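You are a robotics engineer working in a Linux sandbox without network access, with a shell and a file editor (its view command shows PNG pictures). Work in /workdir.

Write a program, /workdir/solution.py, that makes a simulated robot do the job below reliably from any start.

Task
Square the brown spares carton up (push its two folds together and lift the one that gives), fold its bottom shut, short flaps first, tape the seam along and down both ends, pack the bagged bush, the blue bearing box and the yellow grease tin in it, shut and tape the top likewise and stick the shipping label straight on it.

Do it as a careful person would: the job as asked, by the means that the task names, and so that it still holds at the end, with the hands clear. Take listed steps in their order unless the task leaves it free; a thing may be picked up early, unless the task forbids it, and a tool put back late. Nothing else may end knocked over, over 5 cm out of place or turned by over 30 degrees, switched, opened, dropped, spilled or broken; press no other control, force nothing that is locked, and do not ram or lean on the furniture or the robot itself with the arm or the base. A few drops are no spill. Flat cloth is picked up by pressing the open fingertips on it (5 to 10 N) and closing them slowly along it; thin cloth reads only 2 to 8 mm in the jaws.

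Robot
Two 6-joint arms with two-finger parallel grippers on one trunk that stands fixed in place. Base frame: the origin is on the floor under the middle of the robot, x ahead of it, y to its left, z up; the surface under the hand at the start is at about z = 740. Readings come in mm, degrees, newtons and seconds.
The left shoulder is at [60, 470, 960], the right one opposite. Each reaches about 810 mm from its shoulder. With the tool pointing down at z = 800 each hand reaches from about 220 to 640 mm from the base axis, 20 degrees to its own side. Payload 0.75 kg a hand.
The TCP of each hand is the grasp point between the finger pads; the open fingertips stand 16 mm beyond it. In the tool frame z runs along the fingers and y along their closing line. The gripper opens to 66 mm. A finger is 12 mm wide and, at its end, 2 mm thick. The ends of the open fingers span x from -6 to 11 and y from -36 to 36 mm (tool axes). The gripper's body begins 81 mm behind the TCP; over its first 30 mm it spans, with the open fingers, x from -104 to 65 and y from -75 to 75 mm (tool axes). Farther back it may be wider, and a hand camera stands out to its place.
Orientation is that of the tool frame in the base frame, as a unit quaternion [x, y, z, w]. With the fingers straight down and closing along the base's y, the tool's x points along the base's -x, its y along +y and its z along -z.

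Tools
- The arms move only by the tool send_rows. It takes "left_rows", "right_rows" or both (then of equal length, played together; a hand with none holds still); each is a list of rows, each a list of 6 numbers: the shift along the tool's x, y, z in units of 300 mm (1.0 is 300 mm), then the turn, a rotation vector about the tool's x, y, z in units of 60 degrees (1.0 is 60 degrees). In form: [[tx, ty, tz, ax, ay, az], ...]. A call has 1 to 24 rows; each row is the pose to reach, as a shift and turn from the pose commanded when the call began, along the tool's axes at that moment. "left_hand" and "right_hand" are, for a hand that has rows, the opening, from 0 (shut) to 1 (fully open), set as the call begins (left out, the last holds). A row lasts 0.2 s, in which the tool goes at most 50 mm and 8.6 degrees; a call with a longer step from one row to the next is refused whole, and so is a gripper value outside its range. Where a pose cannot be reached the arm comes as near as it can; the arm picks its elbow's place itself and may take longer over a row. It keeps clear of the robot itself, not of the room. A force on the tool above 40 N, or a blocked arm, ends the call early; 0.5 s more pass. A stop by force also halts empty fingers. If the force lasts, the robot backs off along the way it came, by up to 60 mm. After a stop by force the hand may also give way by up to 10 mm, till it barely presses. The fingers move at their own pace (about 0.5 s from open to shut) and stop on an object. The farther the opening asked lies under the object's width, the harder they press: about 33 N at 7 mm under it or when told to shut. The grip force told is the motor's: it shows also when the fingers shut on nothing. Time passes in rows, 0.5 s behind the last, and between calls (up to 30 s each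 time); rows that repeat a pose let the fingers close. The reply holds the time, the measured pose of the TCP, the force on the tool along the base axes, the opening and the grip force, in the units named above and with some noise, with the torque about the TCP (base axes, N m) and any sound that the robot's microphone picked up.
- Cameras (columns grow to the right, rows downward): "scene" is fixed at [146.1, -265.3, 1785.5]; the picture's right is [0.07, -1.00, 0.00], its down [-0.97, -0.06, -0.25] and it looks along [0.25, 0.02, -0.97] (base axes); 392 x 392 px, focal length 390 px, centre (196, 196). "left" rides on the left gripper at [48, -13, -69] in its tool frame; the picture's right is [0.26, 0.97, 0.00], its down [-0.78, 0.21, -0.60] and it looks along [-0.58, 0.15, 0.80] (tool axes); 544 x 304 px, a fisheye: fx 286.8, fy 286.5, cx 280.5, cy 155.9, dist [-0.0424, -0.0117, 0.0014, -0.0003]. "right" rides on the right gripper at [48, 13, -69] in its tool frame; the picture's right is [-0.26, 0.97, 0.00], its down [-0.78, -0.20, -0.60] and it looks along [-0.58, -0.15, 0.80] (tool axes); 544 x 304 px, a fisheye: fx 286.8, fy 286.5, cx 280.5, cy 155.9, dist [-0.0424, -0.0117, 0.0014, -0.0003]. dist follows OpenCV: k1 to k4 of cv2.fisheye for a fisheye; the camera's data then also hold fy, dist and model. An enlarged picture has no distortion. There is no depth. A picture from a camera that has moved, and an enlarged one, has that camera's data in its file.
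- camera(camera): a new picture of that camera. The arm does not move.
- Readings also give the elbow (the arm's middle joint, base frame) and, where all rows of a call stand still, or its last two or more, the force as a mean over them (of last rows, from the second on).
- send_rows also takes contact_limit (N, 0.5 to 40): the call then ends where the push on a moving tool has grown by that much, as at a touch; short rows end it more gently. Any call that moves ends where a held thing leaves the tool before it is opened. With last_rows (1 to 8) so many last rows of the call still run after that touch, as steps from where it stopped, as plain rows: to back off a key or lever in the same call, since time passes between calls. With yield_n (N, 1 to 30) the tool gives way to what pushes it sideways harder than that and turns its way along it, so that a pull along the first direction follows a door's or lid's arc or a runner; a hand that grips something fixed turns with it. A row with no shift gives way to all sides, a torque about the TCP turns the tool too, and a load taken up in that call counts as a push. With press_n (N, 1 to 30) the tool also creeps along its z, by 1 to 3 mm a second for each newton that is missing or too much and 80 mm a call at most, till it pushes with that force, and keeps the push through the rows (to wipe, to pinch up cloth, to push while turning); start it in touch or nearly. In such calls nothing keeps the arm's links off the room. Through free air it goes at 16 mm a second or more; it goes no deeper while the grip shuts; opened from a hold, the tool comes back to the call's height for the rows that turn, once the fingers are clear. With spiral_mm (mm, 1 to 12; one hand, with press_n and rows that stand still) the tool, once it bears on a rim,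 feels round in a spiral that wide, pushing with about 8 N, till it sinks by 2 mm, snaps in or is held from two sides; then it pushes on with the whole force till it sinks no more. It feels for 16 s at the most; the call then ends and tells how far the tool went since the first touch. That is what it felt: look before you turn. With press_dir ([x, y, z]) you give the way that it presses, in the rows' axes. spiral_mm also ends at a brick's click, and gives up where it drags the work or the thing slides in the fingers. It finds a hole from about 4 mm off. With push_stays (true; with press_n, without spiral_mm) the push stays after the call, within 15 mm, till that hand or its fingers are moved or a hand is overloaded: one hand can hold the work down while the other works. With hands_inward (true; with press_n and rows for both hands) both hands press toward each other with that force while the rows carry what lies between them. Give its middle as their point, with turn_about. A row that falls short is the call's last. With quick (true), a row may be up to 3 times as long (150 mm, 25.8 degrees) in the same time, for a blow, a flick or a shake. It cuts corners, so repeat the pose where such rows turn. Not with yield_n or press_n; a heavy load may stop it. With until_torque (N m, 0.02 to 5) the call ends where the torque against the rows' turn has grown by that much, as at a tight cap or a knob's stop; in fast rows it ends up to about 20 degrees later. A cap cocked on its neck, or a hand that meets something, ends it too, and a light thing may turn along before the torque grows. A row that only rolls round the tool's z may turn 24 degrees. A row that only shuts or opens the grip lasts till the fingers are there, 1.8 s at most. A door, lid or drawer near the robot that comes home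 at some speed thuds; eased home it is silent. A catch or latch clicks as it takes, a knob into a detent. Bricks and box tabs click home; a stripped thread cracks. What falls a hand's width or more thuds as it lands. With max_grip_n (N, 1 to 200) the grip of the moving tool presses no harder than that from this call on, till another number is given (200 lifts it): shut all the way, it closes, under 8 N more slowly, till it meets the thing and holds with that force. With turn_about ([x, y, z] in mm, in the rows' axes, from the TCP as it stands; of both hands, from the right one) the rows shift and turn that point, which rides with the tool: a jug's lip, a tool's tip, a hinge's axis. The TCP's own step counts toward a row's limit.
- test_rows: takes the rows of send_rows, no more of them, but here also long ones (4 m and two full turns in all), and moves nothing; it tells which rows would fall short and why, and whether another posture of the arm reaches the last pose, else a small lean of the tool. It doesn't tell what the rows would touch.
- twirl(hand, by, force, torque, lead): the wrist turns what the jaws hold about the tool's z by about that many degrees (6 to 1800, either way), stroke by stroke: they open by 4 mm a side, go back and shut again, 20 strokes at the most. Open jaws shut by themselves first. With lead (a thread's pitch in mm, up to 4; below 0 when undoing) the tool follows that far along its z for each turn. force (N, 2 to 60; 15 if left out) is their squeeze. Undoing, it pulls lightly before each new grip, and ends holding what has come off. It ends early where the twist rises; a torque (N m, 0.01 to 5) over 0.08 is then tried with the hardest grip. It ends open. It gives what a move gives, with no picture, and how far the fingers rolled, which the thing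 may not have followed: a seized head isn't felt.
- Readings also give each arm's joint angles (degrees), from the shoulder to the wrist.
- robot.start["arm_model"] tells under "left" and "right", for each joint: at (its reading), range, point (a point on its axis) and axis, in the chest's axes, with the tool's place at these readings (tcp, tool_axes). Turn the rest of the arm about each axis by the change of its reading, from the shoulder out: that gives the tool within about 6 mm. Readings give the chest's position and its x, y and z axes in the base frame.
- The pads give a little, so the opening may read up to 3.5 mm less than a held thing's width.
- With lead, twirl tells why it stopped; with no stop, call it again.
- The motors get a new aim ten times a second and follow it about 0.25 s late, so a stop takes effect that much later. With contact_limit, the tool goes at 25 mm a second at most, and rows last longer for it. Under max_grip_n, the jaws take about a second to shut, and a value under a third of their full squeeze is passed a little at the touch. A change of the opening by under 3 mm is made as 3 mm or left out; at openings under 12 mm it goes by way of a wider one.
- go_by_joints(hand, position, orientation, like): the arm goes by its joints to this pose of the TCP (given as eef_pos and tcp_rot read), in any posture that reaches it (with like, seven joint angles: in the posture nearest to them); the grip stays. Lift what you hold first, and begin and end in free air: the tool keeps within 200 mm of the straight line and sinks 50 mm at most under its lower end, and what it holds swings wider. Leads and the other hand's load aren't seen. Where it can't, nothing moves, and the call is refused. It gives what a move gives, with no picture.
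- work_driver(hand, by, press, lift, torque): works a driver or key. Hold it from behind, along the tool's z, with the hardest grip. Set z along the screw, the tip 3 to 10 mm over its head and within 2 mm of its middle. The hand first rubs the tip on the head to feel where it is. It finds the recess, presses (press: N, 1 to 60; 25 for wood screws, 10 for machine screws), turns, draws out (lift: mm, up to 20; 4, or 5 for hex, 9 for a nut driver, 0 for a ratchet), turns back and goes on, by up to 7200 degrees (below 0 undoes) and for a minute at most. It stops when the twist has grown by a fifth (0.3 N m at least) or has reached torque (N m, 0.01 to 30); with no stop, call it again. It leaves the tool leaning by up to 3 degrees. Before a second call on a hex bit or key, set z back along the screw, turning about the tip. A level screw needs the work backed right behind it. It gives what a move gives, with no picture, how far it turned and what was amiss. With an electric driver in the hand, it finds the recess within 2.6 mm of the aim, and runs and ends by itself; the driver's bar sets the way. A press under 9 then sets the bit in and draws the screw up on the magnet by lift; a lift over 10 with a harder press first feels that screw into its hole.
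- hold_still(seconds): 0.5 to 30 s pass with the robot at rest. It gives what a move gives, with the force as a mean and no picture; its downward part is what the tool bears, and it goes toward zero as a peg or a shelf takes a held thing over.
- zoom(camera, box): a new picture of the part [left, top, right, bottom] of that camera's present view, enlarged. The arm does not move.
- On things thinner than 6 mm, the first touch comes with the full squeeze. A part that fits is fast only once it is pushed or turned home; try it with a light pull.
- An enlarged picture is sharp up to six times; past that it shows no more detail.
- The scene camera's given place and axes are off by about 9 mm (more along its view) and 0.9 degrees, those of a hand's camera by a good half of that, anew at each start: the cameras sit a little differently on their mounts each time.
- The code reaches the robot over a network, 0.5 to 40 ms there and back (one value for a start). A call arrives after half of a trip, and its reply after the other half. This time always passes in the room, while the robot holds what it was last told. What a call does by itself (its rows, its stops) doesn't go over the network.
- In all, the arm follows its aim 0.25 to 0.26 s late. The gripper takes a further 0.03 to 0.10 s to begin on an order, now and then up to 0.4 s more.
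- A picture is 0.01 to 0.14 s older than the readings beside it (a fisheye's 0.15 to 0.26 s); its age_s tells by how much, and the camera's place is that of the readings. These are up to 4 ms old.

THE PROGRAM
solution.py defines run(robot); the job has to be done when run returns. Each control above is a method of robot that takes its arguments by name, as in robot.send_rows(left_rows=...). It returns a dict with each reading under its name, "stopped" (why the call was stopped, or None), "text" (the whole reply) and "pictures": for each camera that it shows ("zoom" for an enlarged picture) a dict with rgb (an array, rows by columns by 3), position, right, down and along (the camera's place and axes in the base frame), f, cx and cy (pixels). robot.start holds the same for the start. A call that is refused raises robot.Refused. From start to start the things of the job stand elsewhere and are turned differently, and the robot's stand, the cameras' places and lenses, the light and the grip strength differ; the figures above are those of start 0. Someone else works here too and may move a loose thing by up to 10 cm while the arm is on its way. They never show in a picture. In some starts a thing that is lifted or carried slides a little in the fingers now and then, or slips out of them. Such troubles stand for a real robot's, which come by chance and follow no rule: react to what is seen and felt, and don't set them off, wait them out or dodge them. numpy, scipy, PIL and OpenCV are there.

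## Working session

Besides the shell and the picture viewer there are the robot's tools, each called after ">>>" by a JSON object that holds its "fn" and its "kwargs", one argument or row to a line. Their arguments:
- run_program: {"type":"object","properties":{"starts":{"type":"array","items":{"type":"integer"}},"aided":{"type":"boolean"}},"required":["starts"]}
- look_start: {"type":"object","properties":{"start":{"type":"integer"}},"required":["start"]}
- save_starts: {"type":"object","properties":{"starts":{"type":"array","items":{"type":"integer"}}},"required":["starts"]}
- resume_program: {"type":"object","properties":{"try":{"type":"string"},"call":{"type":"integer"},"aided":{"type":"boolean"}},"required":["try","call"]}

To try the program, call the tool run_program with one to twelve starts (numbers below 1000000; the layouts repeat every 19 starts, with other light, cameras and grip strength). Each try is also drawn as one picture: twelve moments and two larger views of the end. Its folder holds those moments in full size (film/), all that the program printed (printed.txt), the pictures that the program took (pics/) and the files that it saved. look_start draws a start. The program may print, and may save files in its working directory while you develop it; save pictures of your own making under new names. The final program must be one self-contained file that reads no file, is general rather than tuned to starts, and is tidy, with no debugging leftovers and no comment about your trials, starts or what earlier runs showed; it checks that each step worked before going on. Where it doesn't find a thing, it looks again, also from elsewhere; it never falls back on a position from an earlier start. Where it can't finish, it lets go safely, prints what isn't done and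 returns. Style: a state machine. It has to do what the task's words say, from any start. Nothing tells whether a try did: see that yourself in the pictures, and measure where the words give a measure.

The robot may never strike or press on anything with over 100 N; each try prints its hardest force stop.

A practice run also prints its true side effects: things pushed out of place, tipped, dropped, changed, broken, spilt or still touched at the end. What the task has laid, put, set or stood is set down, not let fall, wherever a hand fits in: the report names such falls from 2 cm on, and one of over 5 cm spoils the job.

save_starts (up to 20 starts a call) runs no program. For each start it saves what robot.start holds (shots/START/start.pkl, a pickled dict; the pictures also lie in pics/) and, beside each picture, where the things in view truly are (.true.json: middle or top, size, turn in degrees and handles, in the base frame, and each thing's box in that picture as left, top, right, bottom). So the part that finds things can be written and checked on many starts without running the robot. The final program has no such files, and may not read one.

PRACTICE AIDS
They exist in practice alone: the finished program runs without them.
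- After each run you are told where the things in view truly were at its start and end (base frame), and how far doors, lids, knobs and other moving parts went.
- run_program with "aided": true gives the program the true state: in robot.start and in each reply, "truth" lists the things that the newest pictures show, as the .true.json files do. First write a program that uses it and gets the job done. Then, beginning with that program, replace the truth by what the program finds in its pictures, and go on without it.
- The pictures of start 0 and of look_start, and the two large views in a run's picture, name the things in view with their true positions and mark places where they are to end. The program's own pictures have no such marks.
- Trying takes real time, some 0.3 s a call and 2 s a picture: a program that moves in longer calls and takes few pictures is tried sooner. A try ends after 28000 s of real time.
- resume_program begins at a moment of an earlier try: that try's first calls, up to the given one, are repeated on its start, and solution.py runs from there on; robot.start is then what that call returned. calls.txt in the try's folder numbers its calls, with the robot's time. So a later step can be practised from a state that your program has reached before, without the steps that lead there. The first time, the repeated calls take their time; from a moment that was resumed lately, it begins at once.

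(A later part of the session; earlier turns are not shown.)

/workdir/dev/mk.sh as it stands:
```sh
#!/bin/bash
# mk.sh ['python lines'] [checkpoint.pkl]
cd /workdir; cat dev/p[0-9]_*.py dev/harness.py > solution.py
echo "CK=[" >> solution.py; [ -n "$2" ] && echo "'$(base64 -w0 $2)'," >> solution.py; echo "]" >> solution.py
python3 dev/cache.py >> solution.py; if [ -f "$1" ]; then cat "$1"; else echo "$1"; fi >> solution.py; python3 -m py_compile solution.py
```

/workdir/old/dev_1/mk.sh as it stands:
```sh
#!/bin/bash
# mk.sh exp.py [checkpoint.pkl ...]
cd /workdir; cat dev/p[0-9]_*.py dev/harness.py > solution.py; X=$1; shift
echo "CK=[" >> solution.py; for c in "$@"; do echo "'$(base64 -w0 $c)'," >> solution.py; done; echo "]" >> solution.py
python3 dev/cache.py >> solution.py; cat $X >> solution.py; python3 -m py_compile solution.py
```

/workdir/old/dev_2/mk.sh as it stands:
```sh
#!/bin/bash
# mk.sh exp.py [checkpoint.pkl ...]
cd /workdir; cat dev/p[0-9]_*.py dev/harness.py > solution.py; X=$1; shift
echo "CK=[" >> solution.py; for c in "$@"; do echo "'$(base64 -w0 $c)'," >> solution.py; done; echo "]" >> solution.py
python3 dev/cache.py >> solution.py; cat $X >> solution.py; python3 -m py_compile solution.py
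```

```bash
cd /workdir && cat dev/p7_act.py
```

```text
# ---------------------------------------------------------------- squaring the carton
# The flat carton's frame lies on the table under its front wall's middle. Its folds are at y = 120 and y = -290.

SIDE = {'left': 1, 'right': -1}
LEFT_FOLD, RIGHT_FOLD = LENGTH / 2, -LENGTH / 2 - WIDTH
FOLD_FINGER = V(-5.4, 0, 5)  # where the right hand's fingers meet their fold
ELBOW_ROOM = 14.0  # the least gap between a loose thing and the work
OVERBEND = 135.0  # the corner angle from which the carton springs back to square


def tips_at(point, along, closing):
    """The pose whose fingertips have their middle at the point."""
    return facing(point, along, closing) @ shift(-3, 0, -16)


def flat_frame(place):
    return level(*place[:2], TABLE, place[2])


def tube_block(place, angle):
    low, high = -LENGTH / 2 - WIDTH * max(cos(angle), 0), LENGTH / 2 - WIDTH * min(cos(angle), 0)
    height = WIDTH * sin(angle) + 2 * CARD
    return block(flat_frame(place) @ shift(0, (low + high) / 2, height / 2), 2 * OPEN_END, high - low + 2 * CARD, height)


def stop_at(flat, y, z, lean=24):
    """The left fingertips as a stop for the left fold."""
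    return flat @ shift(0, y, z) @ turn(x=-lean) @ turn(z=-90) @ DOWN @ shift(2, 0, -16)


def pusher_at(flat, y, z, lean=0):
    """The right fingers against the right fold."""
    return flat @ shift(0, y, z) @ turn(x=lean) @ turn(z=90) @ DOWN @ shift(*-FOLD_FINGER)


def pusher_on_arc(flat, angle):
    """The right fingers against the right fold of the carton that is open by this angle."""
    return pusher_at(flat, -LENGTH / 2 - WIDTH * cos(angle), WIDTH * sin(angle) + 2 * CARD,
                     np.interp(angle, [40, 80, 110, OVERBEND], [0, -25, -25, -30]))


def squaring_ways(flat, slide):
    """Each hand's way in outline, where the half open carton is slid this far to the right."""
    pushed, slid = flat @ shift(y=8), flat @ shift(y=8 - slide)
    return {'left': [stop_at(flat, LEFT_FOLD + 25, 140), stop_at(flat, LEFT_FOLD + 5, 12), stop_at(pushed, LEFT_FOLD, 8),
                     stop_at(slid, LEFT_FOLD, 8, 35), stop_at(slid, LEFT_FOLD + 55, 110, 35)],
            'right': [pusher_at(flat, RIGHT_FOLD - 25, 180), pusher_at(flat, RIGHT_FOLD - 12, 14), pusher_on_arc(pushed, 45),
                      *(pusher_on_arc(slid, angle) for angle in (45, 80, 110, OVERBEND))]}


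def squaring_sweep(place, slide):
    """Balls that fill the room which carton and hands take in the squaring."""
    flat, slid = flat_frame(place), flat_frame(place) @ shift(y=8 - slide)
    frames = [(flat, FLAT), (flat @ shift(y=8), 45), (slid, 45), (slid, 90), (slid, OVERBEND)]
    ways = squaring_ways(flat, slide)
    return np.vstack([carried(frame @ TUBES[angle][0], TUBES[angle][1]) for frame, angle in frames]
                     + [hand_hull(T, 36) for T in ways['left'][1:4] + ways['right'][1:2]])


TUBES = {angle: (shift(z=-TABLE) @ lying(0, 0, 0, angle), skin(panels(angle).reshape(4, 2, 3, 4, 3)[:, 1].reshape(-1, 4, 3), 45))
         for angle in (FLAT, 45, 90, OVERBEND)}


def drag_sweep(place, goal):
    pose, points = TUBES[FLAT]
    return np.vstack([carried(flat_frame(place + (goal - place) * t) @ pose, points) for t in (0.2, 0.4, 0.6, 0.8)])


def plan_squaring(rig, place, table, blocks, loose):
    """Where the flat carton has to be dragged for the squaring, and how far it is then slid when half open.

    The loose things (each with a price and its blocks) can be moved out of the way."""
    blocks, pose, points = [TRUNK, *blocks], *TUBES[FLAT]
    at_first = min(gap(carried(flat_frame(place) @ pose, points), blocks), 15)
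    options = []
    for goal in [place] + [V(*goal) for goal in itertools.product(range(300, 441, 15), range(-265, -39, 15), {0, 10, place[2]})]:
        flat = flat_frame(goal)
        if (norm((apply(flat, Y * LEFT_FOLD) - SHOULDER['left'])[:2]) < 655 and inside(table, carried(flat @ pose, points)).min() > -25
                and gap(drag_sweep(place, goal), blocks) > at_first - 5):
            effort = 40 * (goal is not place) + norm(goal[:2] - place[:2]) / 3 + 15 * (abs(goal[2] - place[2]) > 3) + abs(goal[2] - place[2])
            options += [(effort + slide / 4, goal, slide) for slide in (0, 45, 90, 135)]
    best = np.inf, None
    for cost, goal, slide in sorted(options, key=lambda option: option[0]):
        if cost > best[0] - 28:
            break
        sweep = squaring_sweep(goal, slide)
        room = gap(sweep, blocks)
        cost += 3 * max(0, 25 - room) + sum(price for price, parts in loose if gap(sweep, parts) < ELBOW_ROOM)
        if room > 6 and cost < best[0] - 28:
            cost += sum(rate(rig.arm[hand], way, blocks, 36)[0] for hand, way in squaring_ways(flat_frame(goal), slide).items()) / 2
            if cost < best[0]:
                best = cost, (goal, slide)
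                note = round(room), round(cost)  # DEV
    expect(best[1], 'there is no room to square the carton')
    say('PLAN', place, '->', *best[1], 'room, cost', note)  # DEV
    return best[1]


def drag_flat(rig, place, goal, blocks):
    """Press the right fingertips on the flat carton and draw it to the goal; to turn it, the left ones help."""
    start, end = flat_frame(place), flat_frame(place + (goal - place) * 1.08)
    options = {'right': [(0, -WIDTH / 2, lean, 0) for lean in (0, 20)]}
    if abs(goal[2] - place[2]) > 3:
        options = {'left': itertools.product((0, -70), (75, 25), (30, 42, 54), (-65,)), 'right': [(0, -190, lean, 0) for lean in (0, 20)]}

    def make(x, y, lean, toward, flip):
        tips = shift(x, y) @ turn(z=toward) @ tips_at(Z * (12 + 5 * sin(lean)), V(sin(lean), 0, -cos(lean)), flip * Y)
        return [shift(z=z) @ frame @ tips for frame, z in ((start, 80), (start, 15), (start, 0), (end, 0), (end, 20), (end, 80))]

    ways = {}
    for hand in options:
        option, q = choose(rig.arm[hand], make, [(*option, flip) for option in options[hand] for flip in (1, -1)], blocks)
        ways[hand] = make(*option)
        travel(rig, hand, q, blocks)
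    rig.move({hand: way[1] for hand, way in ways.items()}, grip=dict.fromkeys(ways, 66))
    rig.move({hand: way[2] for hand, way in ways.items()}, step=6)
    rig.stay(ways, push=dict.fromkeys(ways, -8 * Z))
    rig.move({hand: [way[3]] * 3 for hand, way in ways.items()}, step=8, swing=2)
    show(rig, 'dragged', ways)  # DEV
    rig.move({hand: way[4] for hand, way in ways.items()}, step=8, push=dict.fromkeys(ways, NO_PUSH))
    rig.move({hand: way[5] for hand, way in ways.items()})


def pop_open(rig, flat):
    """Push the flat carton's folds together and lift the right one; returns its frame as the fingers felt it."""
    def corner(hand):
        return apply(inv(flat) @ rig.pose(hand), V(-2, 0, 16) if hand == 'left' else FOLD_FINGER)

    def together(force, down):
        return {hand: flat[:3, :3] @ V(0, -SIDE[hand] * force, -down[i]) for i, hand in enumerate(HANDS)}

    rig.move({'left': stop_at(flat, LEFT_FOLD + 5, 14), 'right': pusher_at(flat, RIGHT_FOLD - 12, 24)}, step=25, grip=dict.fromkeys(HANDS, 36))
    rig.settle(HANDS)
    rig.move({'left': stop_at(flat, LEFT_FOLD + 5, 2), 'right': pusher_at(flat, RIGHT_FOLD - 12, 14)}, step=4)
    floor = min(corner('left')[2] - 1, 5)
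    rig.move({'left': stop_at(flat, LEFT_FOLD + 5, floor), 'right': pusher_at(flat, RIGHT_FOLD + 13, 14)}, step=4, push={'left': -6 * Z})
    left, right = (corner(hand)[1] for hand in HANDS)
    say('   folds', corner('left'), corner('right'))  # DEV
    rig.move({'left': [stop_at(flat, left, floor)] * 4, 'right': pusher_at(flat, right, 14)}, push=together(8, (6, 0)))
    rig.move({'right': pusher_at(flat, right, 28)}, step=6)
    rig.stay(HANDS, 6, push=together(20, (7, 1)))
    say('   20N', corner('left'), corner('right'))  # DEV
    rig.move({'right': pusher_at(flat, right + 3, 74)}, step=6)
    for force in (24, 27, 30):
        say('   up', corner('left'), corner('right'))  # DEV
        if corner('left')[1] - corner('right')[1] < left - right - 13:
            return flat @ shift(y=right - RIGHT_FOLD)
        rig.stay(HANDS, 2, push=together(force, (6, force / 7)))
    raise Trouble('neither fold of the carton gives')


def square_carton(rig, place, angle, slide, blocks):
    """Open the carton that lies at this corner angle and bend it past square, so that it stays; returns its new place."""
    flat = flat_frame(place)
    for hand, way in squaring_ways(flat, slide).items():
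        travel(rig, hand, choose(rig.arm[hand], lambda: way, [()], blocks, 36)[1], blocks + [tube_block(place, angle)])

    def toward(force, down=0):
        return flat[:3, :3] @ V(0, force, -down)

    def arc(first, last):
        return [pusher_on_arc(flat, a) for a in np.linspace(first, last, int(abs(last - first) / 7) + 2)[1:]]

    if angle < 15:
        flat, angle = pop_open(rig, flat), 25
        rig.move({'left': [rig.aim('left')] * 2, 'right': pusher_on_arc(flat, angle)}, push={'left': toward(-5, 6), 'right': toward(5, 1)})
    else:
        rig.move({'left': stop_at(flat, LEFT_FOLD + 8, 10), 'right': shift(*toward(-25)) @ pusher_on_arc(flat, angle)},
                 step=20, grip=dict.fromkeys(HANDS, 36))
    middle = max(angle, 45)
    rig.move({'left': stop_at(flat, LEFT_FOLD, 6), 'right': arc(angle, middle)}, step=15, push={'left': toward(-2), 'right': toward(2)})
    flat = flat @ shift(y=-slide)
    rig.move({'left': stop_at(flat, LEFT_FOLD, 8, 35), 'right': pusher_on_arc(flat, middle)}, step=12)
    rig.move({'right': arc(middle, 80)}, step=15, push={'right': toward(3)})
    rig.stay(['right'], push={'right': toward(3, 7)})
    show(rig, '80')  # DEV
    rig.move({'left': stop_at(flat, LEFT_FOLD + 55, 110, 35)}, step=20, push={'left': NO_PUSH})
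    travel(rig, 'left', parked(rig.arm['left']), blocks + [tube_block(V(*flat[:2, 3], place[2]), 80)])
    rig.move({'right': arc(80, 100)}, step=15)
    rig.move({'right': arc(100, OVERBEND)}, step=15, push={'right': toward(1, 3)})
    rig.stay(['right'], 6, push={'right': toward(14, 24)})
    show(rig, 'pressed', ['right'])  # DEV
    rig.stay(['right'], push={'right': toward(1, 3)})
    rig.move({'right': arc(OVERBEND, 45)}, step=12, push={'right': NO_PUSH})
    return V(*flat[:2, 3], place[2])


# ---------------------------------------------------------------- handling the squared carton

# x, y and yaw of stances at which the left hand reaches the far flap and the right one the seam's left end; the best first
STANCES = [(355, -185, 29), (370, -185, 30), (350, -205, 27), (338, -195, 26), (385, -185, 31), (375, -165, 32), (365, -215, 31),
           (335, -200, 23), (400, -180, 32), (322, -200, 23), (325, -215, 21)]
STANDING_UP, TURNING_OVER = ((OPEN_END, BACK, BACK), 90, (0, 30)), ((BACK, OPEN_END, SHUT_END), 180, (0, -30))  # see plan_turn
TURNING_JAWS = {'left': 0, 'right': 50}
TAG = {}  # DEV


def carton_block(stance, height):
    return block(stance @ shift(z=height / 2), 2 * BACK, 2 * END, height)


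def open_carton(stance, height):
    """The walls with their upright flaps, as obstacles."""
    middle = stance @ shift(z=height / 2)
    return [block(middle @ shift(*side * V(x, y)), *size, height) for side in (1, -1)
            for x, y, size in (((WIDTH + CARD) / 2, 0, (CARD, LENGTH)), (0, (LENGTH + CARD) / 2, (WIDTH, CARD)))]


def work_room(stance):
    """Points that fill the room which the work at the standing carton takes on the table."""
    return grid(stance @ shift(z=20), 2 * BACK + 30, 2 * END + 110, 20).reshape(-1, 3)


def plan_stance(rig, table, blocks):
    """Where the carton should stand, so that it has room and the hands can turn it."""
    best = np.inf, None
    for rank, (x, y, yaw) in enumerate(STANCES):
        stance = level(x, y, TABLE, yaw)
        points = grid(stance @ shift(z=50), 2 * BACK, 2 * END, 11).reshape(-1, 3)
        cost = (3 * rank + 3 * max(0, 30 - gap(points, [TRUNK, *blocks])) + 3 * max(0, 15 - gap(work_room(stance), blocks))
                + 1.5 * max(0, 10 - inside(table, points).min()))
        for start, turning in ((level(x - 15, y - 50), STANDING_UP), (stance, TURNING_OVER)):
            if cost < best[0]:
                cost += sum(entry[0] - 25 for entry in plan_turn(rig, start, stance, *turning, blocks).values()) / 2
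        if cost < best[0]:
            best = cost, stance
    expect(best[1] is not None, 'there is no room to stand the carton up')
    say('STANCE plan', best[1][:2, 3], round(heading(best[1])), round(best[0]))  # DEV
    return best[1]


def plan_turn(rig, start, end, extents, angle, spot, blocks):
    """For each hand the cost, the way and its first joints, to turn the carton about its length from one stance to another.

    The right hand's two fingertips turn it; the left hand's shut fingers roll along as its bearing.
    At the start the carton reaches this far back, down and up from its walls' middle;
    the hands take it at the spot, given as x and z from that middle."""
    back, down, up = extents
    points = skin(box_faces((-back, -END, -down), (back, END, up)))
    shares, swing = np.linspace(0, 1, max(int(abs(angle) / 15), 3) + 1), wrap(heading(end) - heading(start))
    frames = []
    for t in shares:
        T = level(*start[:2, 3] * (1 - t) + end[:2, 3] * t, 0, heading(start) + swing * t) @ turn(y=angle * t)
        T[2, 3] = TABLE - carried(T, points)[:, 2].min()
        frames.append(T)
    lifts = [next((lift for lift in range(20, 110, 10) if gap(carried(shift(z=lift) @ T, points), [TRUNK, *blocks]) > 12), 20) for T in frames]
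    lifts = np.maximum(ndimage.maximum_filter1d(lifts, 3) - 10, np.maximum(lifts, 20 + 10 * sin(180 * shares)))
    frames, shares = frames[:1] + [shift(z=lift) @ T for lift, T in zip(lifts, frames)] + frames[-1:], np.r_[0, shares, 1]

    def whole(hand, way):
        before, after = (shift(*frames[i][:3, 1] * SIDE[hand] * 25) @ way[i] for i in (0, -1))
        return [shift(z=70) @ before, before] + way + [after, shift(z=70) @ after]

    def bearing_way(lean, aside, roll):
        hand = turn(z=heading(start) + swing / 2 + aside) @ facing((0, 0, -2), V(0, -cos(lean), -sin(lean)), X)
        return whole('left', [shift(*apply(T, V(spot[0], END + 3 * sin(lean), spot[1]))) @ hand @ turn(z=roll - angle * t) @ shift(-3, 0, -16)
                              for T, t in zip(frames, shares)])

    def turning_way(roll, first, last, flip):
        leans = first + (last - first) * shares
        return whole('right', [T @ tips_at(V(spot[0], -END - 5 * abs(sin(lean)), spot[1]),
                                           Y * cos(lean) - V(sin(roll), 0, cos(roll)) * sin(lean), flip * V(cos(roll), 0, -sin(roll)))
                               for T, lean in zip(frames, leans)])

    if angle > 135:
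        turnings = [(roll, first, -last, flip) for roll in (0, -15, 15) for first, last in ((15, 25), (25, 30), (28, 36)) for flip in (1, -1)]
    else:
        turnings = [(roll - angle / 2, lean, lean, flip) for roll in (15, 0, -15, -28) for lean in (15, 23, 30) for flip in (1, -1)]
    plan = {}
    for hand, make, options in (('left', bearing_way, itertools.product((22, 30), (0, -15), range(0, 360, 45))), ('right', turning_way, turnings)):
        cost, option, q = best_of(rig.arm[hand], make, options, blocks, TURNING_JAWS[hand])
        plan[hand] = cost, make(*option), q
        TAG[hand] = option  # DEV
    return plan


def turn_carton(rig, start, end, extents, angle, spot, blocks):
    """Squeeze the carton by its end walls, turn it as planned and set it down."""
    plan, (back, down, up) = plan_turn(rig, start, end, extents, angle, spot, blocks), extents
    expect(all(q is not None for _, _, q in plan.values()), 'the arms find no clear way to turn the carton')
    say('CHOSE turn', *[(round(c), TAG[h], q.round()) for h, (c, w, q) in plan.items()])  # DEV
    ways = {hand: way for hand, (_, way, _) in plan.items()}
    rig.grip(TURNING_JAWS, 2)
    for hand in HANDS:
        travel(rig, hand, plan[hand][2], blocks + [block(start @ shift(z=(down + up) / 2), 2 * back, 2 * END, down + up)])

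    def squeeze(stance, force):
        return {hand: -SIDE[hand] * force * stance[:3, 1] for hand in HANDS}

    rig.move({hand: ways[hand][1] for hand in HANDS})
    rig.move({hand: ways[hand][2] for hand in HANDS}, step=8)
    rig.stay(HANDS, 4, push=squeeze(start, 14))
    show(rig, 'squeeze')  # DEV
    span = sum(SIDE[hand] * (rig.pose(hand) - rig.aim(hand))[:3, 3] @ start[:3, 1] for hand in HANDS)
    expect(abs(span) < 16, 'the hands do not feel the carton between them')
    rig.move({hand: ways[hand][3:-3] for hand in HANDS}, step=16, swing=4.5, push=squeeze(end, 14))
    show(rig, 'turned')  # DEV
    rig.move({hand: shift(z=-2) @ ways[hand][-3] for hand in HANDS}, step=6)
    rig.stay(HANDS, 2, push=squeeze(end, 0))
    rig.move({hand: ways[hand][-2:] for hand in HANDS}, step=20)


# ---------------------------------------------------------------- the flaps
# top is the height of the carton's upper face once its flaps are shut.

def short_flap(side, top, fold, radius):
    """A point on a short flap's outer face, and the way into that face."""
    normal = V(0, side * cos(fold), sin(fold))
    return V(0, side * (LENGTH / 2 - radius * sin(fold)), top - 2 * CARD + radius * cos(fold)) + CARD * normal, -normal


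def long_flap(side, top, fold, radius):
    """A point on a long flap's outer face, and the way into that face."""
    normal = V(side * cos(fold), 0, sin(fold))
    return V(side * (WIDTH / 2 - radius * sin(fold)), 0, top - CARD + radius * cos(fold)) + CARD * normal, -normal


def upright_flaps(stance, top):
    return [block(stance @ shift(side * (WIDTH + CARD) / 2, 0, top - CARD + FLAP / 2), CARD, LENGTH - 6, FLAP) for side in (1, -1)]


def fold_short_flaps(rig, stance, top, blocks):
    """Lay both short flaps over at once, so that their pushes cancel."""
    ways = {}
    rig.grip(dict.fromkeys(HANDS, 30), 2)
    for hand, side in SIDE.items():
        def make(lean, flip):
            points = [short_flap(side, top, fold, 70 - fold / 20)[0] + V(0, side * 5 * cos(fold), 5 * sin(lean) * sin(fold))
                      for fold in (-15, 10, 30, 50, 70, 90)]
            way = [stance @ tips_at(point, V(0, -side * sin(lean), -cos(lean)), flip * side * X) for point in points]
            return [shift(z=50) @ way[0]] + way + way[-2:1:-1] + [shift(*stance[:3, 1] * side * 30 + Z * 70) @ way[2]]

        option, q = choose(rig.arm[hand], make, [(30, 1), (40, 1), (50, 1), (15, -1), (25, -1), (35, -1)], blocks, 30)
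        ways[hand] = make(*option)
        travel(rig, hand, q, blocks + [carton_block(stance, top + FLAP)])

    def push(fold, force):
        return {hand: force * stance[:3, :3] @ short_flap(side, top, fold, 0)[1] for hand, side in SIDE.items()}

    rig.move({hand: ways[hand][1] for hand in HANDS})
    rig.move({hand: ways[hand][2] for hand in HANDS}, step=12, push=push(10, 3))
    rig.move({hand: ways[hand][3:7] for hand in HANDS}, step=13, push=push(90, 4.5))
    show(rig, 'shorts')  # DEV
    rig.move({hand: ways[hand][7:] for hand in HANDS}, step=30, push=push(0, 0))


def crease_short_flap(rig, stance, top, side, blocks):
    """Pinch a short flap against its wall with the right hand, so that it springs back only to level."""
    def pose(inner, opening, flip):
        return stance @ tips_at(V(0, inner[1] + side * (opening / 2 + 1), inner[2]), -Z, flip * Y)

    def make(flip):
        points = [short_flap(side, top, fold, 54)[0] for fold in (35, 50, 70, 90)]
        way = [pose(point, 66, flip) for point in [points[0] + 35 * Z] + points[1:]]
        way += [pose(V(0, side * (END + room - opening - 1), top - 2 * CARD - depth), opening, flip)
                for opening, room, depth in ((66, 4, 15), (48, 3, 26), (30, 1, 28), (11, 0, 28))]
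        return way + [way[-2], shift(z=140) @ way[-2]]

    option, q = choose(rig.arm['right'], make, [(1,), (-1,)], blocks)
    way = make(*option)
    travel(rig, 'right', q, blocks + [carton_block(stance, top + 33)] + upright_flaps(stance, top))
    rig.grip({'right': 66}, 2)
    rig.move({'right': way[1:5]}, step=10, push={'right': -5 * Z})
    show(rig, 'down', ['right'])  # DEV
    for T, opening, force in zip(way[5:8], (48, 30, 0), (5, 2, 0)):
        with suppress(Trouble):  # a flap that gives in the jaws counts as a lost load
            rig.move({'right': T}, step=6, grip={'right': opening}, push={'right': -force * Z})
    if rig.width('right') > 12:
        rig.grip({'right': 0})
    show(rig, 'pinch', ['right'])  # DEV
    pinched = rig.width('right')
    rig.move({'right': way[8:]}, step=20, grip={'right': 40})
    expect(4.5 < pinched < 13, 'the short flap was not pinched to its wall')


def fold_long_flaps(rig, stance, top, blocks):
    """Lay both long flaps over at once; the left hand ends holding both down."""
    def make(hand, lean):
        side = SIDE[hand]
        points = [long_flap(side, top, fold, radius)[0] + V(side * out, 30 - side * 20, 3 * sin(fold)) for fold, radius, out in
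                  ((-12, 78, 8), (10, 70, 8), (30, 62, 4), (50, 62, 2), (70, 63, 1), (90, 64, 0))]
        points.insert(0, points[0] + V(0, side * 20, 55))
        if hand == 'left':
            points += points[5:2:-1] + [V(x, y, top + z) for x, y, z in ((50, 70, 95), (14, 85, 80), (14, 85, 30), (0, 85, 3))]
        return [stance @ tips_at(point, V(0, -side * sin(lean), -cos(lean)), side * X) for point in points]

    ways, joints = choose_both(rig, make, {'left': [(43,), (48,), (55,)], 'right': [(48,), (55,), (62,)]}, blocks)
    rig.grip(dict.fromkeys(HANDS, 0), 2)
    for hand in HANDS:
        travel(rig, hand, joints[hand], blocks + [carton_block(stance, top + FLAP)])

    def push(fold, force):
        return {hand: force * stance[:3, :3] @ long_flap(side, top, fold, 0)[1] - 5 * cos(fold) * Z for hand, side in SIDE.items()}

    rig.move({hand: ways[hand][1] for hand in HANDS})
    rig.move({hand: ways[hand][2] for hand in HANDS}, step=12, push=push(10, 5))
    rig.move({hand: ways[hand][3:5] for hand in HANDS}, step=12, push=push(50, 7))
    rig.move({hand: ways[hand][5:7] for hand in HANDS}, step=12, push=push(90, 8))
    show(rig, 'longs')  # DEV
    rig.move({'left': ways['left'][7:12]}, step=25, push={'left': NO_PUSH})
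    rig.move({'left': ways['left'][11:12] * 2 + ways['left'][12:]}, step=12, grip={'left': 66})
    rig.stay(['left'], push={'left': -12 * Z})
    rig.move({'right': shift(*stance[:3, :3] @ V(-50, -50, 80)) @ rig.aim('right')}, push={'right': NO_PUSH})
    show(rig, 'hold')  # DEV
    expect(rig.pose('left')[2, 3] - rig.aim('left')[2, 3] < 9, 'the long flaps do not lie flat')
```

```bash
cd /workdir && cat dev/p4_plan.py dev/harness.py
```

```text
# ---------------------------------------------------------------- keeping clear of things

HULL = V([0, 60, -96, 17], [0, -60, -96, 17], [0, 28, -97, 23], [0, -28, -97, 23], [0, 0, -135, 32], [0, 0, -168, 33], [0, 0, -200, 38],
         [-70, 0, -135, 24], [-40, 0, -135, 20], [48, 0, -75, 20],
         *[(-92, y, z, 13) for y in (10, -10) for z in (-117, -153)])  # the hand as balls: x, y, z, radius
PARK = {'left': shift(280, 470, 1050) @ DOWN, 'right': shift(170, -720, 1050) @ DOWN}


def block(pose, *size):
    """An obstacle about this pose: a box by its three sizes, or a drum by its width and height."""
    return inv(pose), V(*size) / 2


TABLE_TOP, TRUNK = block(shift(400, 0, TABLE - 500), 3000, 3000, 1000), block(shift(-72, 0, 800), 500, 1210, 64)


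def gap(balls, blocks):
    """Least distance between the balls (x, y, z and maybe a radius) and the blocks."""
    least = np.inf
    for frame, half in blocks:
        p = np.abs(apply(frame, balls[:, :3]))
        p = (p if len(half) == 3 else np.c_[norm(p[:, :2], axis=1), p[:, 2]]) - half
        least = min(least, (norm(np.maximum(p, 0), axis=1) + np.minimum(p.max(1), 0) - balls[:, 3:].sum(1)).min())
    return least


def apart(some, others):
    return (norm(some[:, None, :3] - others[:, :3], axis=2) - some[:, None, 3] - others[:, 3]).min()


def carried(pose, balls):
    return np.c_[apply(pose, balls[:, :3]), balls[:, 3:]]


def skin(quads, step=30):
    """Points all over the quads, as balls of no size."""
    rows = [np.linspace(a + (d - a) * t, b + (c - b) * t, int(norm(b - a) / step) + 2)
            for a, b, c, d in quads for t in np.linspace(0, 1, int(norm(d - a) / step) + 2)]
    return np.pad(np.vstack(rows), ((0, 0), (0, 1)))


def hand_hull(tool, opening=66):
    """Balls that fill the hand; the last four are its fingertips."""
    fingers = [(2, side * (opening / 2 + radius * 0.6), z, radius)
               for z, radius in ((-58, 19), (-32, 14), (-10, 9), (8, 6)) for side in (1, -1)]
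    return carried(tool, np.vstack([HULL, fingers]))


def hull(arm, q, opening):
    """Balls that fill the load, the forearm and the hand at these joint readings."""
    _, elbow, fore, _, tool = links(arm.hand, q + arm.offset)
    forearm = np.c_[np.linspace(elbow[:3, 3], fore[:3, 3], 6), np.full(6, 38)]
    return np.vstack([carried(tool, arm.load), forearm, hand_hull(tool, opening)]) + np.r_[arm.base, 0]


def dense(way, step=35, swing=10):
    out = [way[0]]
    for A, B in zip(way, way[1:]):
        leg = local(A, B)
        count = int(max(norm(leg[:3]) / step, norm(leg[3:]) / swing)) + 1
        out += [A @ small(leg * j / count) for j in range(1, count + 1)]
    return out


def rate(arm, way, blocks, opening=66, start=None):
    """How awkward the way is in the arm's best posture for it, and the joints at its start."""
    way, best = dense(way), (np.inf, None)
    for first in [q - arm.offset for q in inverse(arm.hand, shift(*-arm.base) @ way[0])] if start is None else [start]:
        path = [first]
        for T in way:
            path.append(arm.solve(T, path[-1], 4))
            if path[-1] is None:
                break
        else:
            path = np.array(path[1:])
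            balls = np.array([hull(arm, q, opening) for q in path])
            room = min(gap(balls.reshape(-1, 4), [TRUNK, *blocks]), gap(balls[:, len(arm.load):-4].reshape(-1, 4), [TABLE_TOP]))
            jolt = np.abs(np.diff(path, axis=0)).max(initial=0)
            cost = (2 * jolt + 2 * max(0, 25 - np.abs(path[:, 4]).min()) + max(0, 20 - min(map(margin, path)))
                    + 2 * max(0, 32 - path[:, 2].min()) + 0.05 * np.abs(path[:, 3:]).mean(0).sum() + 4 * max(0, 20 - room))
            if room > 0 and jolt < 60 and cost < best[0]:
                best = cost, path[0]
    return best


def best_of(arm, make, options, blocks, opening=66, dislike=lambda *option: 0):
    """Of the ways make(*option), the least awkward: its cost, its option and the joints at its start."""
    rated = [(rate(arm, make(*option), blocks, opening), option) for option in options]
    return min(((cost + dislike(*option), option, q) for (cost, q), option in rated), key=lambda entry: entry[0])


def choose(arm, make, *terms):
    cost, option, q = best_of(arm, make, *terms)
    expect(q is not None, f'the {arm.hand} arm finds no clear way to do it')
    say('CHOSE', arm.hand, make.__qualname__.replace('.<locals>', ''), V(*option), round(cost), q.round())  # DEV
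    return option, q


def choose_both(rig, make, options, blocks):
    """The least awkward ways make(hand, *option) on which the shut hands keep apart; the joints at their starts."""
    rated = [[(*rate(rig.arm[hand], way, blocks, 0), way) for way in (make(hand, *option) for option in options[hand])]
             for hand in HANDS]
    best = np.inf, None
    for left, right in itertools.product(*rated):
        room = min(apart(hand_hull(A, 0), hand_hull(right[2][min(i, len(right[2]) - 1)], 0)) for i, A in enumerate(left[2]))
        cost = left[0] + right[0] + 3 * max(0, 20 - room)
        if room > 3 and cost < best[0]:
            best = cost, (left, right)
    expect(best[1], 'the arms find no clear way to do it')
    say('CHOSE both', round(best[0]), *[(r.index(e) if 0 else round(e[0]), e[1].round()) for r, e in zip(rated, best[1])])  # DEV
    return ({hand: entry[i] for hand, entry in zip(HANDS, best[1])} for i in (2, 1))


def parked(arm):
    return arm.solve(PARK[arm.hand], V(0, 0, 90, 0, 90, 0))


def travel(rig, hand, q, blocks):
    """Go through free air to the joint readings q, by way of higher places where needed."""
    arm, other = rig.arm[hand], rig.arm[HANDS[hand == 'left']]
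    other = hull(other, other.read, rig.width(other.hand))

    def room(a, b):
        balls = np.vstack([hull(arm, a + (b - a) * t, rig.width(hand))
                           for t in np.linspace(0, 1, int(np.abs(b - a).max() / 8) + 3)[1:-1]])
        return min(gap(balls, [TABLE_TOP, TRUNK, *blocks]), apart(balls, other))

    def raised(p, by):
        return V(p[0], max(p[1] - by, -60), *p[2:])

    here, park = arm.goal, parked(arm)
    if np.abs(q - here).max() < 1:
        return
    routes = [[q]] + [[raised(p, by), q] for by in (15, 30) for p in (here, q)]
    routes += [[raised(here, by), raised(q, by), q] for by in (15, 30, 45)] + [[park, q], [raised(here, 30), park, raised(q, 30), q]]
    best = None
    for route in routes:
        least = min(room(a, b) for a, b in zip([here] + route, route))
        if best is None or least > best[0] + 3:
            best = least, route
        if least > 20:
            break
    if best[0] < 15: say('TRAVEL', hand, 'room', round(best[0]), len(best[1]))  # DEV
    expect(best[0] > 0, f'the {hand} arm finds no clear way there')
    for p in best[1]:
        rig.jump(hand, p)


def withdraw(rig, hand, by=70):
    """Take the hand off whatever it touches."""
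    here = rig.aim(hand)
    for T in (shift(z=by) @ here @ shift(z=-20), shift(z=by / 2) @ here @ shift(z=-by / 2), here @ shift(z=-by)):
        with suppress(Trouble):
            return rig.move({hand: T}, step=15, push={hand: NO_PUSH})


def aimed(hand, T, target, distance):
    """The pose T, shifted so that the hand's camera has the target in clear view at this distance."""
    return shift(*target - apply(T, LENS[hand][:3, 3] + SIGHT[hand] * distance)) @ T


def look_from(rig, hand, target, directions, distance, blocks):
    """A picture of the target from the hand's camera, along one of the directions."""
    def make(roll, *direction):
        return [aimed(hand, facing((0, 0, 0), direction, V(cos(roll), sin(roll), 0)) @ inv(facing((0, 0, 0), SIGHT[hand], Y)), target, distance)]

    _, q = choose(rig.arm[hand], make, [(roll, *d) for roll in range(0, 360, 30) for d in directions], blocks)
    travel(rig, hand, q, blocks)
    rig.grip({hand: 66}, 2)
    return rig.see(hand)

# ================= DEV HARNESS
import pickle, base64, traceback, time
np.set_printoptions(precision=1, suppress=True, linewidth=250)
LOG=open('log.txt','w')
def say(*a): print(*a,file=LOG,flush=True)
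class Spy:
    def __init__(s,robot,n=0): s.r=robot; s.n=n; s.start=robot.start; s.Refused=robot.Refused; s.truth={t['name']:t for t in robot.start.get('truth') or []}; s.fresh=[]; s.t=0
    def __getattr__(s,k):
        f=getattr(s.r,k)
        def call(**kw):
            s.n+=1
            r=f(**kw); s.t=r.get('t',s.t); s.text=r.get('text')
            if r.get('truth'): s.fresh=r['truth']; s.truth.update({t['name']:t for t in r['truth']})
            if r.get('stopped'): say('  STOP #%d'%s.n,r['stopped'][:160])
            for key in r:
                if 'sound' in key and r[key]: say('  SOUND #%d'%s.n,r[key])
            return r
        return call
def pack(o):
    if type(o).__name__ in('Arm','View','Rig','Job'): return ('@',type(o).__name__,pack(o.__dict__))
    if type(o) is dict: return {k:pack(v) for k,v in o.items() if k not in('robot','image','masks')}
    return o
def unpack(o):
    if isinstance(o,tuple) and len(o)==3 and isinstance(o[0],str) and o[0]=='@':
        x=globals()[o[1]].__new__(globals()[o[1]]); x.__dict__.update(unpack(o[2])); return x
    if type(o) is dict: return {k:unpack(v) for k,v in o.items()}
    return o
def save(job,name):
    g=job.rig; p=pack(job); p[2]['rig'][2]['scene_given']=dict(g.scene_given,rgb=None)
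    pickle.dump((g.robot.n,p,name),open('ck_%03d_%s.pkl'%(g.robot.n,name),'wb'))
def begin(robot):
    job=Job(Spy(robot)); state='survey'
    if CK:
        here=V(*robot.start['left_eef_pos'],*robot.start['right_eef_pos'])
        n,p,state=pickle.loads(base64.b64decode(CK[0])); fresh=job.__dict__; job=unpack(p); job.__dict__={**fresh,**job.__dict__}
        g=job.rig; far=norm(V(*g.reading['left_eef_pos'],*g.reading['right_eef_pos'])-here); g.robot=Spy(robot,n); g.note(robot.start); say('resumed',round(far,1))
    elif CACHE:
        g=job.rig; here=V(*robot.start['left_eef_pos'],*robot.start['right_eef_pos'])
        for sig,S,arms,sm,place in pickle.loads(base64.b64decode(KNOWN)):
            if norm(sig-here)<1:
                for h in HANDS: g.arm[h].offset,g.arm[h].mount,g.arm[h].base=arms[h]
                g.scene_mount=sm; job.calibrated=True
    return job,state
def show(g,tag='',hands=HANDS):
    for h in hands:
        P,A=g.pose(h),g.aim(h)
        say(f'#{g.robot.n} {tag} {h[0]} p',P[:3,3].round().astype(int),'e',P[:3,3]-A[:3,3],'F',g.force(h).round().astype(int),'w',g.width(h),'q',g.arm[h].read.round().astype(int))
def keep(v,name):
    if PICS: cv2.imwrite(name+'.png',v.rgb[:,:,::-1]); pickle.dump(pack(v),open(name+'.pkl','wb'))
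    return v
def tr(g,tag=''):
    out=[]
    for t in sorted(g.robot.fresh,key=lambda t:t['name']):
        n=t['name'].replace('brown spares ','').replace('carton ','')
        if 'now' in t and abs(t['now'])>2.5: out.append(''.join(w[0] for w in n.split())+f"={t['now']:.0f}")
        elif n in('carton',) or 'tape' in n: out.append(f"{n[-6:]}@{V(*t['centre']).astype(int)} y{t.get('yaw')} t{t.get('tilt')}")
    if out: say('   TRUTH',tag,' '.join(out))
def pic(g,name,p=(340,-170,900),size=520):
    if not PICS: return
    v=g.look(V(*p),size); v.truth=g.robot.fresh; keep(v,name); tr(g,name)
def walls(g): pass
def check_stance(job):
    g=job.rig; t={t['name']:t for t in g.robot.fresh}.get('brown spares carton')
    if t:
        S=level(*t['centre'][:2],TABLE,t['yaw']+90)@shift(86.85*(1 if job.top>150 else -1))
        say('   stance err',local(S,job.stance)[[0,1,5]]); tr(g)
def check_item(job,name):
    t={t['name']:t for t in job.rig.robot.fresh}.get(name); P=job.items[name]
    say('   ITEM',name[:6],P[:2,3].round(),*(['err',P[:2,3]-t['centre'][:2],round(wrap(heading(P)-t['yaw'],90))*(name==BOX),'z',t['foot_top_z'],'tilt',t['tilt']] if t else []))
def check_gun(job):
    t={t['name']:t for t in job.rig.robot.fresh}.get('red tape gun')
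    say('   GUN',job.gun[:2,3].round(),round(heading(job.gun)),*(['err',local(level(*t['centre'],t['yaw'])@shift(38,10),job.gun)[[0,1,5]]] if t else []))
def check_label(job,frame):
    t={t['name']:t for t in job.rig.robot.fresh}.get('shipping label')
    if t: say('   LABEL true',apply(inv(frame),t['centre']),round(wrap(t['yaw']-heading(frame),90)),t['tilt'],t['foot_top_z'])
def inhand(g,H):
    if not PICS: return
    G=g.pose('right')@inv(H); g.look(G[:3,3],400)
    for t in g.robot.fresh:
        if 'gun' in t['name']:
            a=apply(inv(G),V(*t['centre']))-V(-38,-10,0); b=apply(inv(G),V(*t['handles'][0]))-V(-131.4,-27,0)
            say('   INHAND mid',a,'handle',b,'roller~',a+(a-b)*1.5,'w',g.width('right'),g.reading['right_grasp_force'])
STOP_AT=None; CACHE=True; PICS=True
def run(robot):
    job,name=begin(robot); state=getattr(job,name); g=job.rig
    visits=Counter()
    while state and visits[state]<VISITS:
        visits[state]+=1
        save(job,state.__name__); say('==',state.__name__,'#%d'%g.robot.n,'t',round(g.robot.t))
        if STOP_AT and STOP_AT(job,state.__name__): break
        try: state=state()
        except Trouble as trouble:
            say('TROUBLE',state.__name__,trouble,'|',' < '.join('%s:%d'%(f.name,f.lineno) for f in traceback.extract_tb(trouble.__traceback__)[:0:-1]))
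            try: state=job.recover(state,trouble)
            except Exception: say(traceback.format_exc()); print('EXC'); break
        except Exception: say(traceback.format_exc()); print('EXC'); break
        if state and state.__name__=='survey' and job.calibrated:
            pickle.dump((V(*robot.start['left_eef_pos'],*robot.start['right_eef_pos']),{h:(a.offset,a.mount,a.base) for h,a in g.arm.items()},g.scene_mount,job.place),open('cal.pkl','wb'))
    left=[step for step in STEPS if step not in job.done]; say('END t',round(g.robot.t),'calls',g.robot.n,left,dict(job.troubles))
    print('Not done: '+'; '.join(left) if left else 'Done.')
```

```bash
cd /workdir && cat dev/p8_tool.py; dev/mk.sh
```

```text
# ---------------------------------------------------------------- the tape gun

ROLLER, ROLLER_RADIUS, GUN_WEIGHT = V(104, -60, 0), 12.0, 5.0
GUN = V([0, 0, 0, 56], [90, -48, 0, 30], [-110, -27, 0, 18], [-172, -27, 0, 18])  # the gun as balls
HANDLE = (19.5, 24.5)  # what the jaws read on its handle
WALL = END + ROLLER_RADIUS  # from the carton's middle to the roller on an end wall
TAIL = 60.0  # how far the tape runs down each end


def gun_blocks(gun):
    return [block(gun @ shift(x, y), *size) for x, y, size in
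            ((0, 0, (108, 58)), (80, -42, (76, 62, 54)), (-120, -27, (140, 24, 30)))]


def gun_grip(tilt):
    return shift(-72, -27, -11) @ turn(y=-tilt) @ DOWN @ turn(z=180)


GRIP = gun_grip(35)  # the hand's pose on the gun while it tapes


def gun_at(y, z, lean):
    """The gun on its roller in a stance's frame, ready to roll to the left."""
    return shift(0, y, z) @ turn(x=-lean) @ facing((0, 0, 0), -X, -Y) @ shift(*-ROLLER)


def gun_push(gun, grip, force=NO_PUSH):
    """What the hand exerts to bear the gun and to press its roller with this force."""
    hand = (gun @ grip)[:3, 3]
    torque = np.cross(apply(gun, ROLLER) - hand, force) + np.cross(apply(gun, V(-12, -10, 0)) - hand, GUN_WEIGHT * Z)
    return np.r_[force + GUN_WEIGHT * Z, torque / 1000]


def stroke_way(stance, top, lean):
    """The hand's way along the seam and back in outline, where the gun leans so on the first wall."""
    points = [(-WALL - 55, 45, 0), (-WALL - 30, -TAIL, lean), (-WALL, -TAIL, lean), (-WALL, 5, lean), (-WALL, 14, lean + 10), (-130, 17, -10),
              (-124, 19, 0), (-115, 15, 10), (10, 12, 18), (WALL, 12, 60), (WALL, -TAIL, 62), (WALL, -TAIL, 22), (WALL + 40, -55, 55),
              (WALL + 30, 50, 30), (0, 70, 15), (-WALL - 55, 45, 0)]
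    return [stance @ gun_at(y, top + z, tilt) @ GRIP for y, z, tilt in points]


def gun_approach(gun, grip=GRIP):
    return [shift(z=130) @ gun @ grip, shift(z=30) @ gun @ grip @ shift(z=-30), gun @ grip]


def gun_transit(gun, end, x, y, z):
    """The hand's way from above the lying gun to the pose end. It rolls while it points down, so that the gun hangs in the jaws."""
    lifted = gun_approach(gun)[0]
    upright = facing((0, 0, 0), -Z, lifted[:3, 1])
    swing = (bearing(end[:3, 1]) - bearing(upright[:3, 1])) % 360
    return [lifted] + [shift(x, y, z) @ turn(z=swing * t) @ upright for t in np.linspace(0, 1, 4)] + [end]


def plan_gun(arm, gun, stance, top, blocks):
    """The lean on the first wall and the transit that suit the stroke best, and the joints above the gun; None if nothing does."""
    _, q = rate(arm, gun_approach(gun), blocks, 45)
    if q is None or gap(hand_hull(gun @ GRIP, 45), [TRUNK]) < 8:
        return None
    arm.load = carried(inv(GRIP), GUN)
    stroking, lean = min((rate(arm, stroke_way(stance, top, lean), blocks, 22)[0] + abs(lean + 35) / 2, lean) for lean in (-45, -35, -25))
    first = stroke_way(stance, top, lean)[0]
    moving, via = min((rate(arm, gun_transit(gun, first, *via), blocks + [carton_block(stance, top + 20)], 22, q)[0] + via[2] / 10, via)
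                      for via in itertools.product((340, 400), (-520, -580), (960, 1030, 1100)))
    arm.load = NO_LOAD
    say('   gun', lean, via, *[round(min(c, 999)) for c in (moving - 90, stroking)])  # DEV
    return (lean, via, q) if stroking + moving < np.inf else None


def handy_gun_places(gun, table, blocks, sweep):
    """Places for the gun, clear of the blocks and the sweep, where the hand has room to take it for taping; the nearest first."""
    places = [level(x, y, GUN_LEVEL, 10) for x in range(420, 541, 20) for y in range(-740, -559, 20)]
    places = [T for T in places if gap(hand_hull(T @ GRIP, 45), [TRUNK]) > 15 and gap(carried(T, GUN), blocks) > 20
              and inside(table, carried(T, GUN)).min() > 25 and gap(sweep, gun_blocks(T)) > ELBOW_ROOM + 15]
    return sorted(places, key=lambda T: norm(T[:2, 3] - gun[:2, 3]))


def grasp_gun(rig, gun, grip=GRIP):
    """From above the gun, close the right hand on its handle."""
    way = gun_approach(gun, grip)
    rig.move({'right': way[1]}, grip={'right': 45})
    rig.settle(['right'])
    rig.move({'right': way[2]}, step=10, push={'right': -2 * Z})
    show(rig, 'at', ['right'])  # DEV
    rig.grip({'right': 0}, 6)
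    expect(HANDLE[0] < rig.width('right') < HANDLE[1], "the jaws missed the tape gun's handle")
    rig.arm['right'].load = carried(inv(grip), GUN)
    rig.move({'right': shift(z=30) @ gun @ grip}, step=8, push={'right': gun_push(gun, grip)})


def release_gun(rig, gun, grip=GRIP):
    """From above its place, lay the gun down and let go."""
    way = gun_approach(gun, grip)
    rig.move({'right': shift(z=35) @ way[2]}, step=25, swing=5, push={'right': gun_push(gun, grip)})
    rig.move({'right': way[2]}, step=6, push={'right': NO_PUSH})
    show(rig, 'down', ['right'])  # DEV
    rig.arm['right'].load = NO_LOAD
    rig.move({'right': way[2:] * 3 + way[1::-1]}, step=20, grip={'right': 45})


def shift_gun(rig, gun, goal, blocks):
    """Lift the gun a little, with a hand that stands more upright, and lay it down at the goal."""
    def make(tilt):
        down, up = (gun_approach(T, gun_grip(tilt)) for T in (gun, goal))
        return down + [shift(z=35) @ down[-1], shift(z=35) @ up[-1]] + up[::-1]

    (tilt,), q = choose(rig.arm['right'], make, [(20,), (10,), (0,)], blocks, 45)
    travel(rig, 'right', q, blocks + gun_blocks(gun))
    grasp_gun(rig, gun, gun_grip(tilt))
    release_gun(rig, goal, gun_grip(tilt))


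def corner_hold(stance, top, lift=0.0):
    """The left hand on the far flap's corner, out of the gun's way."""
    head = V(sin(40), cos(40), 0)
    return stance @ tips_at(V(58, 85, top + 3 + lift), -head * sin(58) - Z * cos(58), V(head[1], -head[0], 0))


class Stroke:
    """The gun's roller, led over a carton by its y, its height over the top and the gun's lean."""

    def __init__(self, rig, stance, top, grip):
        self.rig, self.stance, self.top, self.grip = rig, stance, top, grip
        self.width = rig.width('right')

    def go(self, points, force=(0, 0), step=4):
        guns = [self.stance @ gun_at(y, self.top + z, lean) for y, z, lean in points]
        push = gun_push(guns[-1], self.grip, self.stance[:3, :3] @ V(0, *force))
        self.rig.move({'right': [gun @ self.grip for gun in guns]}, step=step, swing=5, push={'right': push})
        say('#', self.rig.robot.n, V(*points[-1]), V(*force), 'roller', self.roller(), 'w', self.rig.width('right'), 'felt %.1f' % self.felt(np.sign(points[-1][0])), 'L', apply(inv(self.stance), self.rig.pose('left')[:3, 3]).round())  # DEV

    def roller(self):
        return apply(inv(self.stance) @ self.rig.pose('right') @ inv(self.grip), ROLLER) - self.top * Z

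    def felt(self, side):
        """The roller's push on an end wall, from the twist in the wrist."""
        tool = self.rig.pose('right')
        free, pressing = (gun_push(tool @ inv(self.grip), self.grip, -side * force * self.stance[:3, 1])[3:] @ tool[:3, 2]
                          for force in (0, 1))
        return (-V(*self.rig.reading['right_torque']) @ tool[:3, 2] - free) / (pressing - free)

    def on_wall(self, side, y, heights, lean):
        """Roll along an end wall, hard enough for the tape to stick but not to pry the jaws open; returns the wall's y."""
        push, wall = 5.0, None
        for z in heights:
            for _ in range(5):
                self.go([(y, z, lean)] * 2, (-side * push, 0))
                felt = self.felt(side)
                if felt < 2:
                    y -= side * 5
                    continue
                wall = wall or self.roller()[1] + side * felt
                if felt > 4.9 or self.rig.width('right') > self.width + 0.5:
                    break
                push = min(push + min(1.2 * (5.4 - felt), 2.5), 12)
            expect(wall, "the roller does not meet the carton's end")
        return wall

    def run(self, lean):
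        """Tape up the right end, along the seam and down the left end, and cut; the left hand holds the carton."""
        rig, stance, top = self.rig, self.stance, self.top
        rig.stay(['left'], push={'left': -16 * Z})
        self.go([(-WALL - 30, -TAIL, lean)], step=15)
        self.go([(-WALL - 6, -TAIL, lean)], step=6)
        off = np.clip(self.on_wall(-1, -WALL, (-TAIL, -40, -20, -4), lean) + WALL, -8, 8)
        self.go([(off - WALL, 5, lean), (off - WALL, 14, lean + 10), (off - 124, 19, 0), (off - 115, 19, 10)])
        self.go([(off - 115, 14, 10)] * 3, (0, -8))
        z = np.clip(self.roller()[2], 4, 20)
        self.go([(-60, z, 15), (10, z, 18)], (0, -8), 8)
        rig.move({'left': shift(*stance[:3, :3] @ V(0, 5, 25)) @ rig.aim('left')}, step=10, push={'left': NO_PUSH})
        rig.move({'left': [corner_hold(stance, top, 30), corner_hold(stance, top, 8)]}, step=20, swing=3, grip={'left': 20})
        rig.move({'left': corner_hold(stance, top)}, step=5)
        rig.stay(['left'], push={'left': -16 * Z})
        self.go([(60, z, 30), (105, z, 50)], (0, -7), 8)
        self.go([(off + 121, z, 57)], (0, -6))
        self.go([(off + WALL + 6, 8, 62), (off + WALL + 6, -14, 62)])
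        wall = self.on_wall(1, off + WALL, (-14, -30, -45, -TAIL), 62)
        self.go([(wall + 2, -TAIL, 37), (wall + 6, 5 - TAIL, 22)], (-3, 0))
        self.go([(wall + 24, 5 - TAIL, 45), (wall + 40, 5 - TAIL, 55)], step=5)
        self.go([(wall + 30, -20, 45), (wall + 30, 50, 30)], step=8)
        self.go([(0, 70, 15), (-WALL - 55, 45, 0)], step=25)


# ---------------------------------------------------------------- the things to pack

BERTHS = {BOX: level(31, 0, 0, 45), TIN: shift(-32, -34), BUSH: shift(-32, 30)}  # in the carton, clear of the short flaps' sweep
FLOOR = 2 * CARD


def item_block(name, pose):
    width, height = ITEMS[name]
    return block(pose @ shift(z=height / 2), *[width] * (1 + (name == BOX)), height)


def item_grip(name, turned, lean):
    height = ITEMS[name][1]
    tips = height / 3
    return turn(z=turned) @ shift(z=(height + tips) / 2) @ turn(y=-lean) @ DOWN @ shift(-3, 0, (height - tips) / 2 - 16)


def in_carton(pose):
    return pose[2, 3] > TABLE + 1


def item_way(hand, name, pose, grip, looking):
    """The hand's way down to a thing at this pose; it begins clear of the carton, or where the camera sees the thing."""
    T = pose @ grip
    if in_carton(pose):
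        return [shift(z=2 * OPEN_END - 30) @ T, shift(z=30) @ T, T]
    return [aimed(hand, T, pose[:3, 3], 215) if looking else shift(z=90) @ T, shift(z=35) @ T, T]


def plan_carry(arm, name, source, target, blocks):
    """The least awkward grips on a thing at its old and its new place, each with the joints above it; None if there are none."""
    def rated(pose, lean, step, looking):
        grips = [item_grip(name, turned, lean) for turned in range(0, 360, step)]
        return min(((*rate(arm, item_way(arm.hand, name, pose, grip, looking), blocks, 66 if looking else ITEMS[name][0] + 8), grip)
                    for grip in grips), key=lambda entry: entry[0])

    best = np.inf, None
    for lean in (18, 23, 28) if in_carton(target) else (0, 15, 30):
        pick = rated(source, lean, 90 if name == BOX else 30, True)
        put = pick[1] is not None and rated(target, lean, 90 if name == BOX else 15, False)
        if put and pick[0] + put[0] < best[0]:
            best = pick[0] + put[0], (pick[:0:-1], put[:0:-1])
    say('CARRY', arm.hand, name, round(min(best[0], 999)), *[w[1].round() for w in best[1] or []])  # DEV
    return best[1]


def grasp_item(rig, hand, name, way):
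    rig.move({hand: way[1]}, step=25)
    rig.settle([hand])
    rig.move({hand: way[2]}, step=10)
    show(rig, 'at', [hand])  # DEV
    expect(rig.pose(hand)[2, 3] - way[2][2, 3] < 8, f'the fingers came down on the {name}')
    rig.grip({hand: 0}, 5)
    expect(-8 < rig.width(hand) - ITEMS[name][0] < 5, f'the jaws missed the {name}')
    rig.arm[hand].load = V([0, 0, 10, 36])
    rig.move({hand: way[1::-1]}, step=20)


def release_item(rig, hand, name, way):
    rig.move({hand: way[1]}, step=20)
    rig.settle([hand], 3, 1)
    rig.move({hand: shift(z=-3) @ way[2]}, step=6)
    show(rig, 'down', [hand])  # DEV
    expect(rig.pose(hand)[2, 3] - way[2][2, 3] < 12, f'the {name} came down on something')
    rig.arm[hand].load = NO_LOAD
    rig.grip({hand: rig.width(hand) + 10})
    rig.move({hand: way[1::-1]}, step=20)


# ---------------------------------------------------------------- the label

PINCH = -45.0  # where the jaws take the label's free end


def label_pinch(label, x, z, flip, aside, pitch):
    """The fingertips at x and z from the label's pinched spot, one over the other."""
    return label @ shift(PINCH + x, 0, z) @ turn(z=aside) @ tips_at(V(0, 0, 0), V(cos(pitch), 0, -sin(pitch)), flip * V(sin(pitch), 0, cos(pitch)))


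def peeling_way(label, *hold):
    return [label_pinch(label, x, z, *hold) for x, z in ((-40, 70), (-40, 0), (0, 0), (-15, 25), (-65, 80), (-65, 170))]


def laying_way(label, *hold):
    return [label_pinch(label, x, z, *hold, pitch) for x, z, pitch in
            ((25, 110, 25), (25, 60, 25), (15, 35, 25), (8, 12, 27), (8, 17, 27), (-25, 17, 27), (-85, 80, 27))]


def dab_at(label, x, z, lean, flip):
    """The right fingertips over a line across the label."""
    return label @ tips_at(V(x, 0, z + 5 * sin(lean)), V(-sin(lean), 0, -cos(lean)), flip * Y)


def dab(rig, label, x, *hold):
    """Press the label down with the right fingertips, and keep them there."""
    if rig.arm['right'].push.any():
        rig.move({'right': shift(z=15) @ rig.aim('right')}, step=8, push={'right': NO_PUSH})
    rig.move({'right': dab_at(label, x, 16, *hold)}, step=20)
    rig.move({'right': dab_at(label, x, 0, *hold)}, step=6)
    rig.stay(['right'], push={'right': -8 * Z})
```

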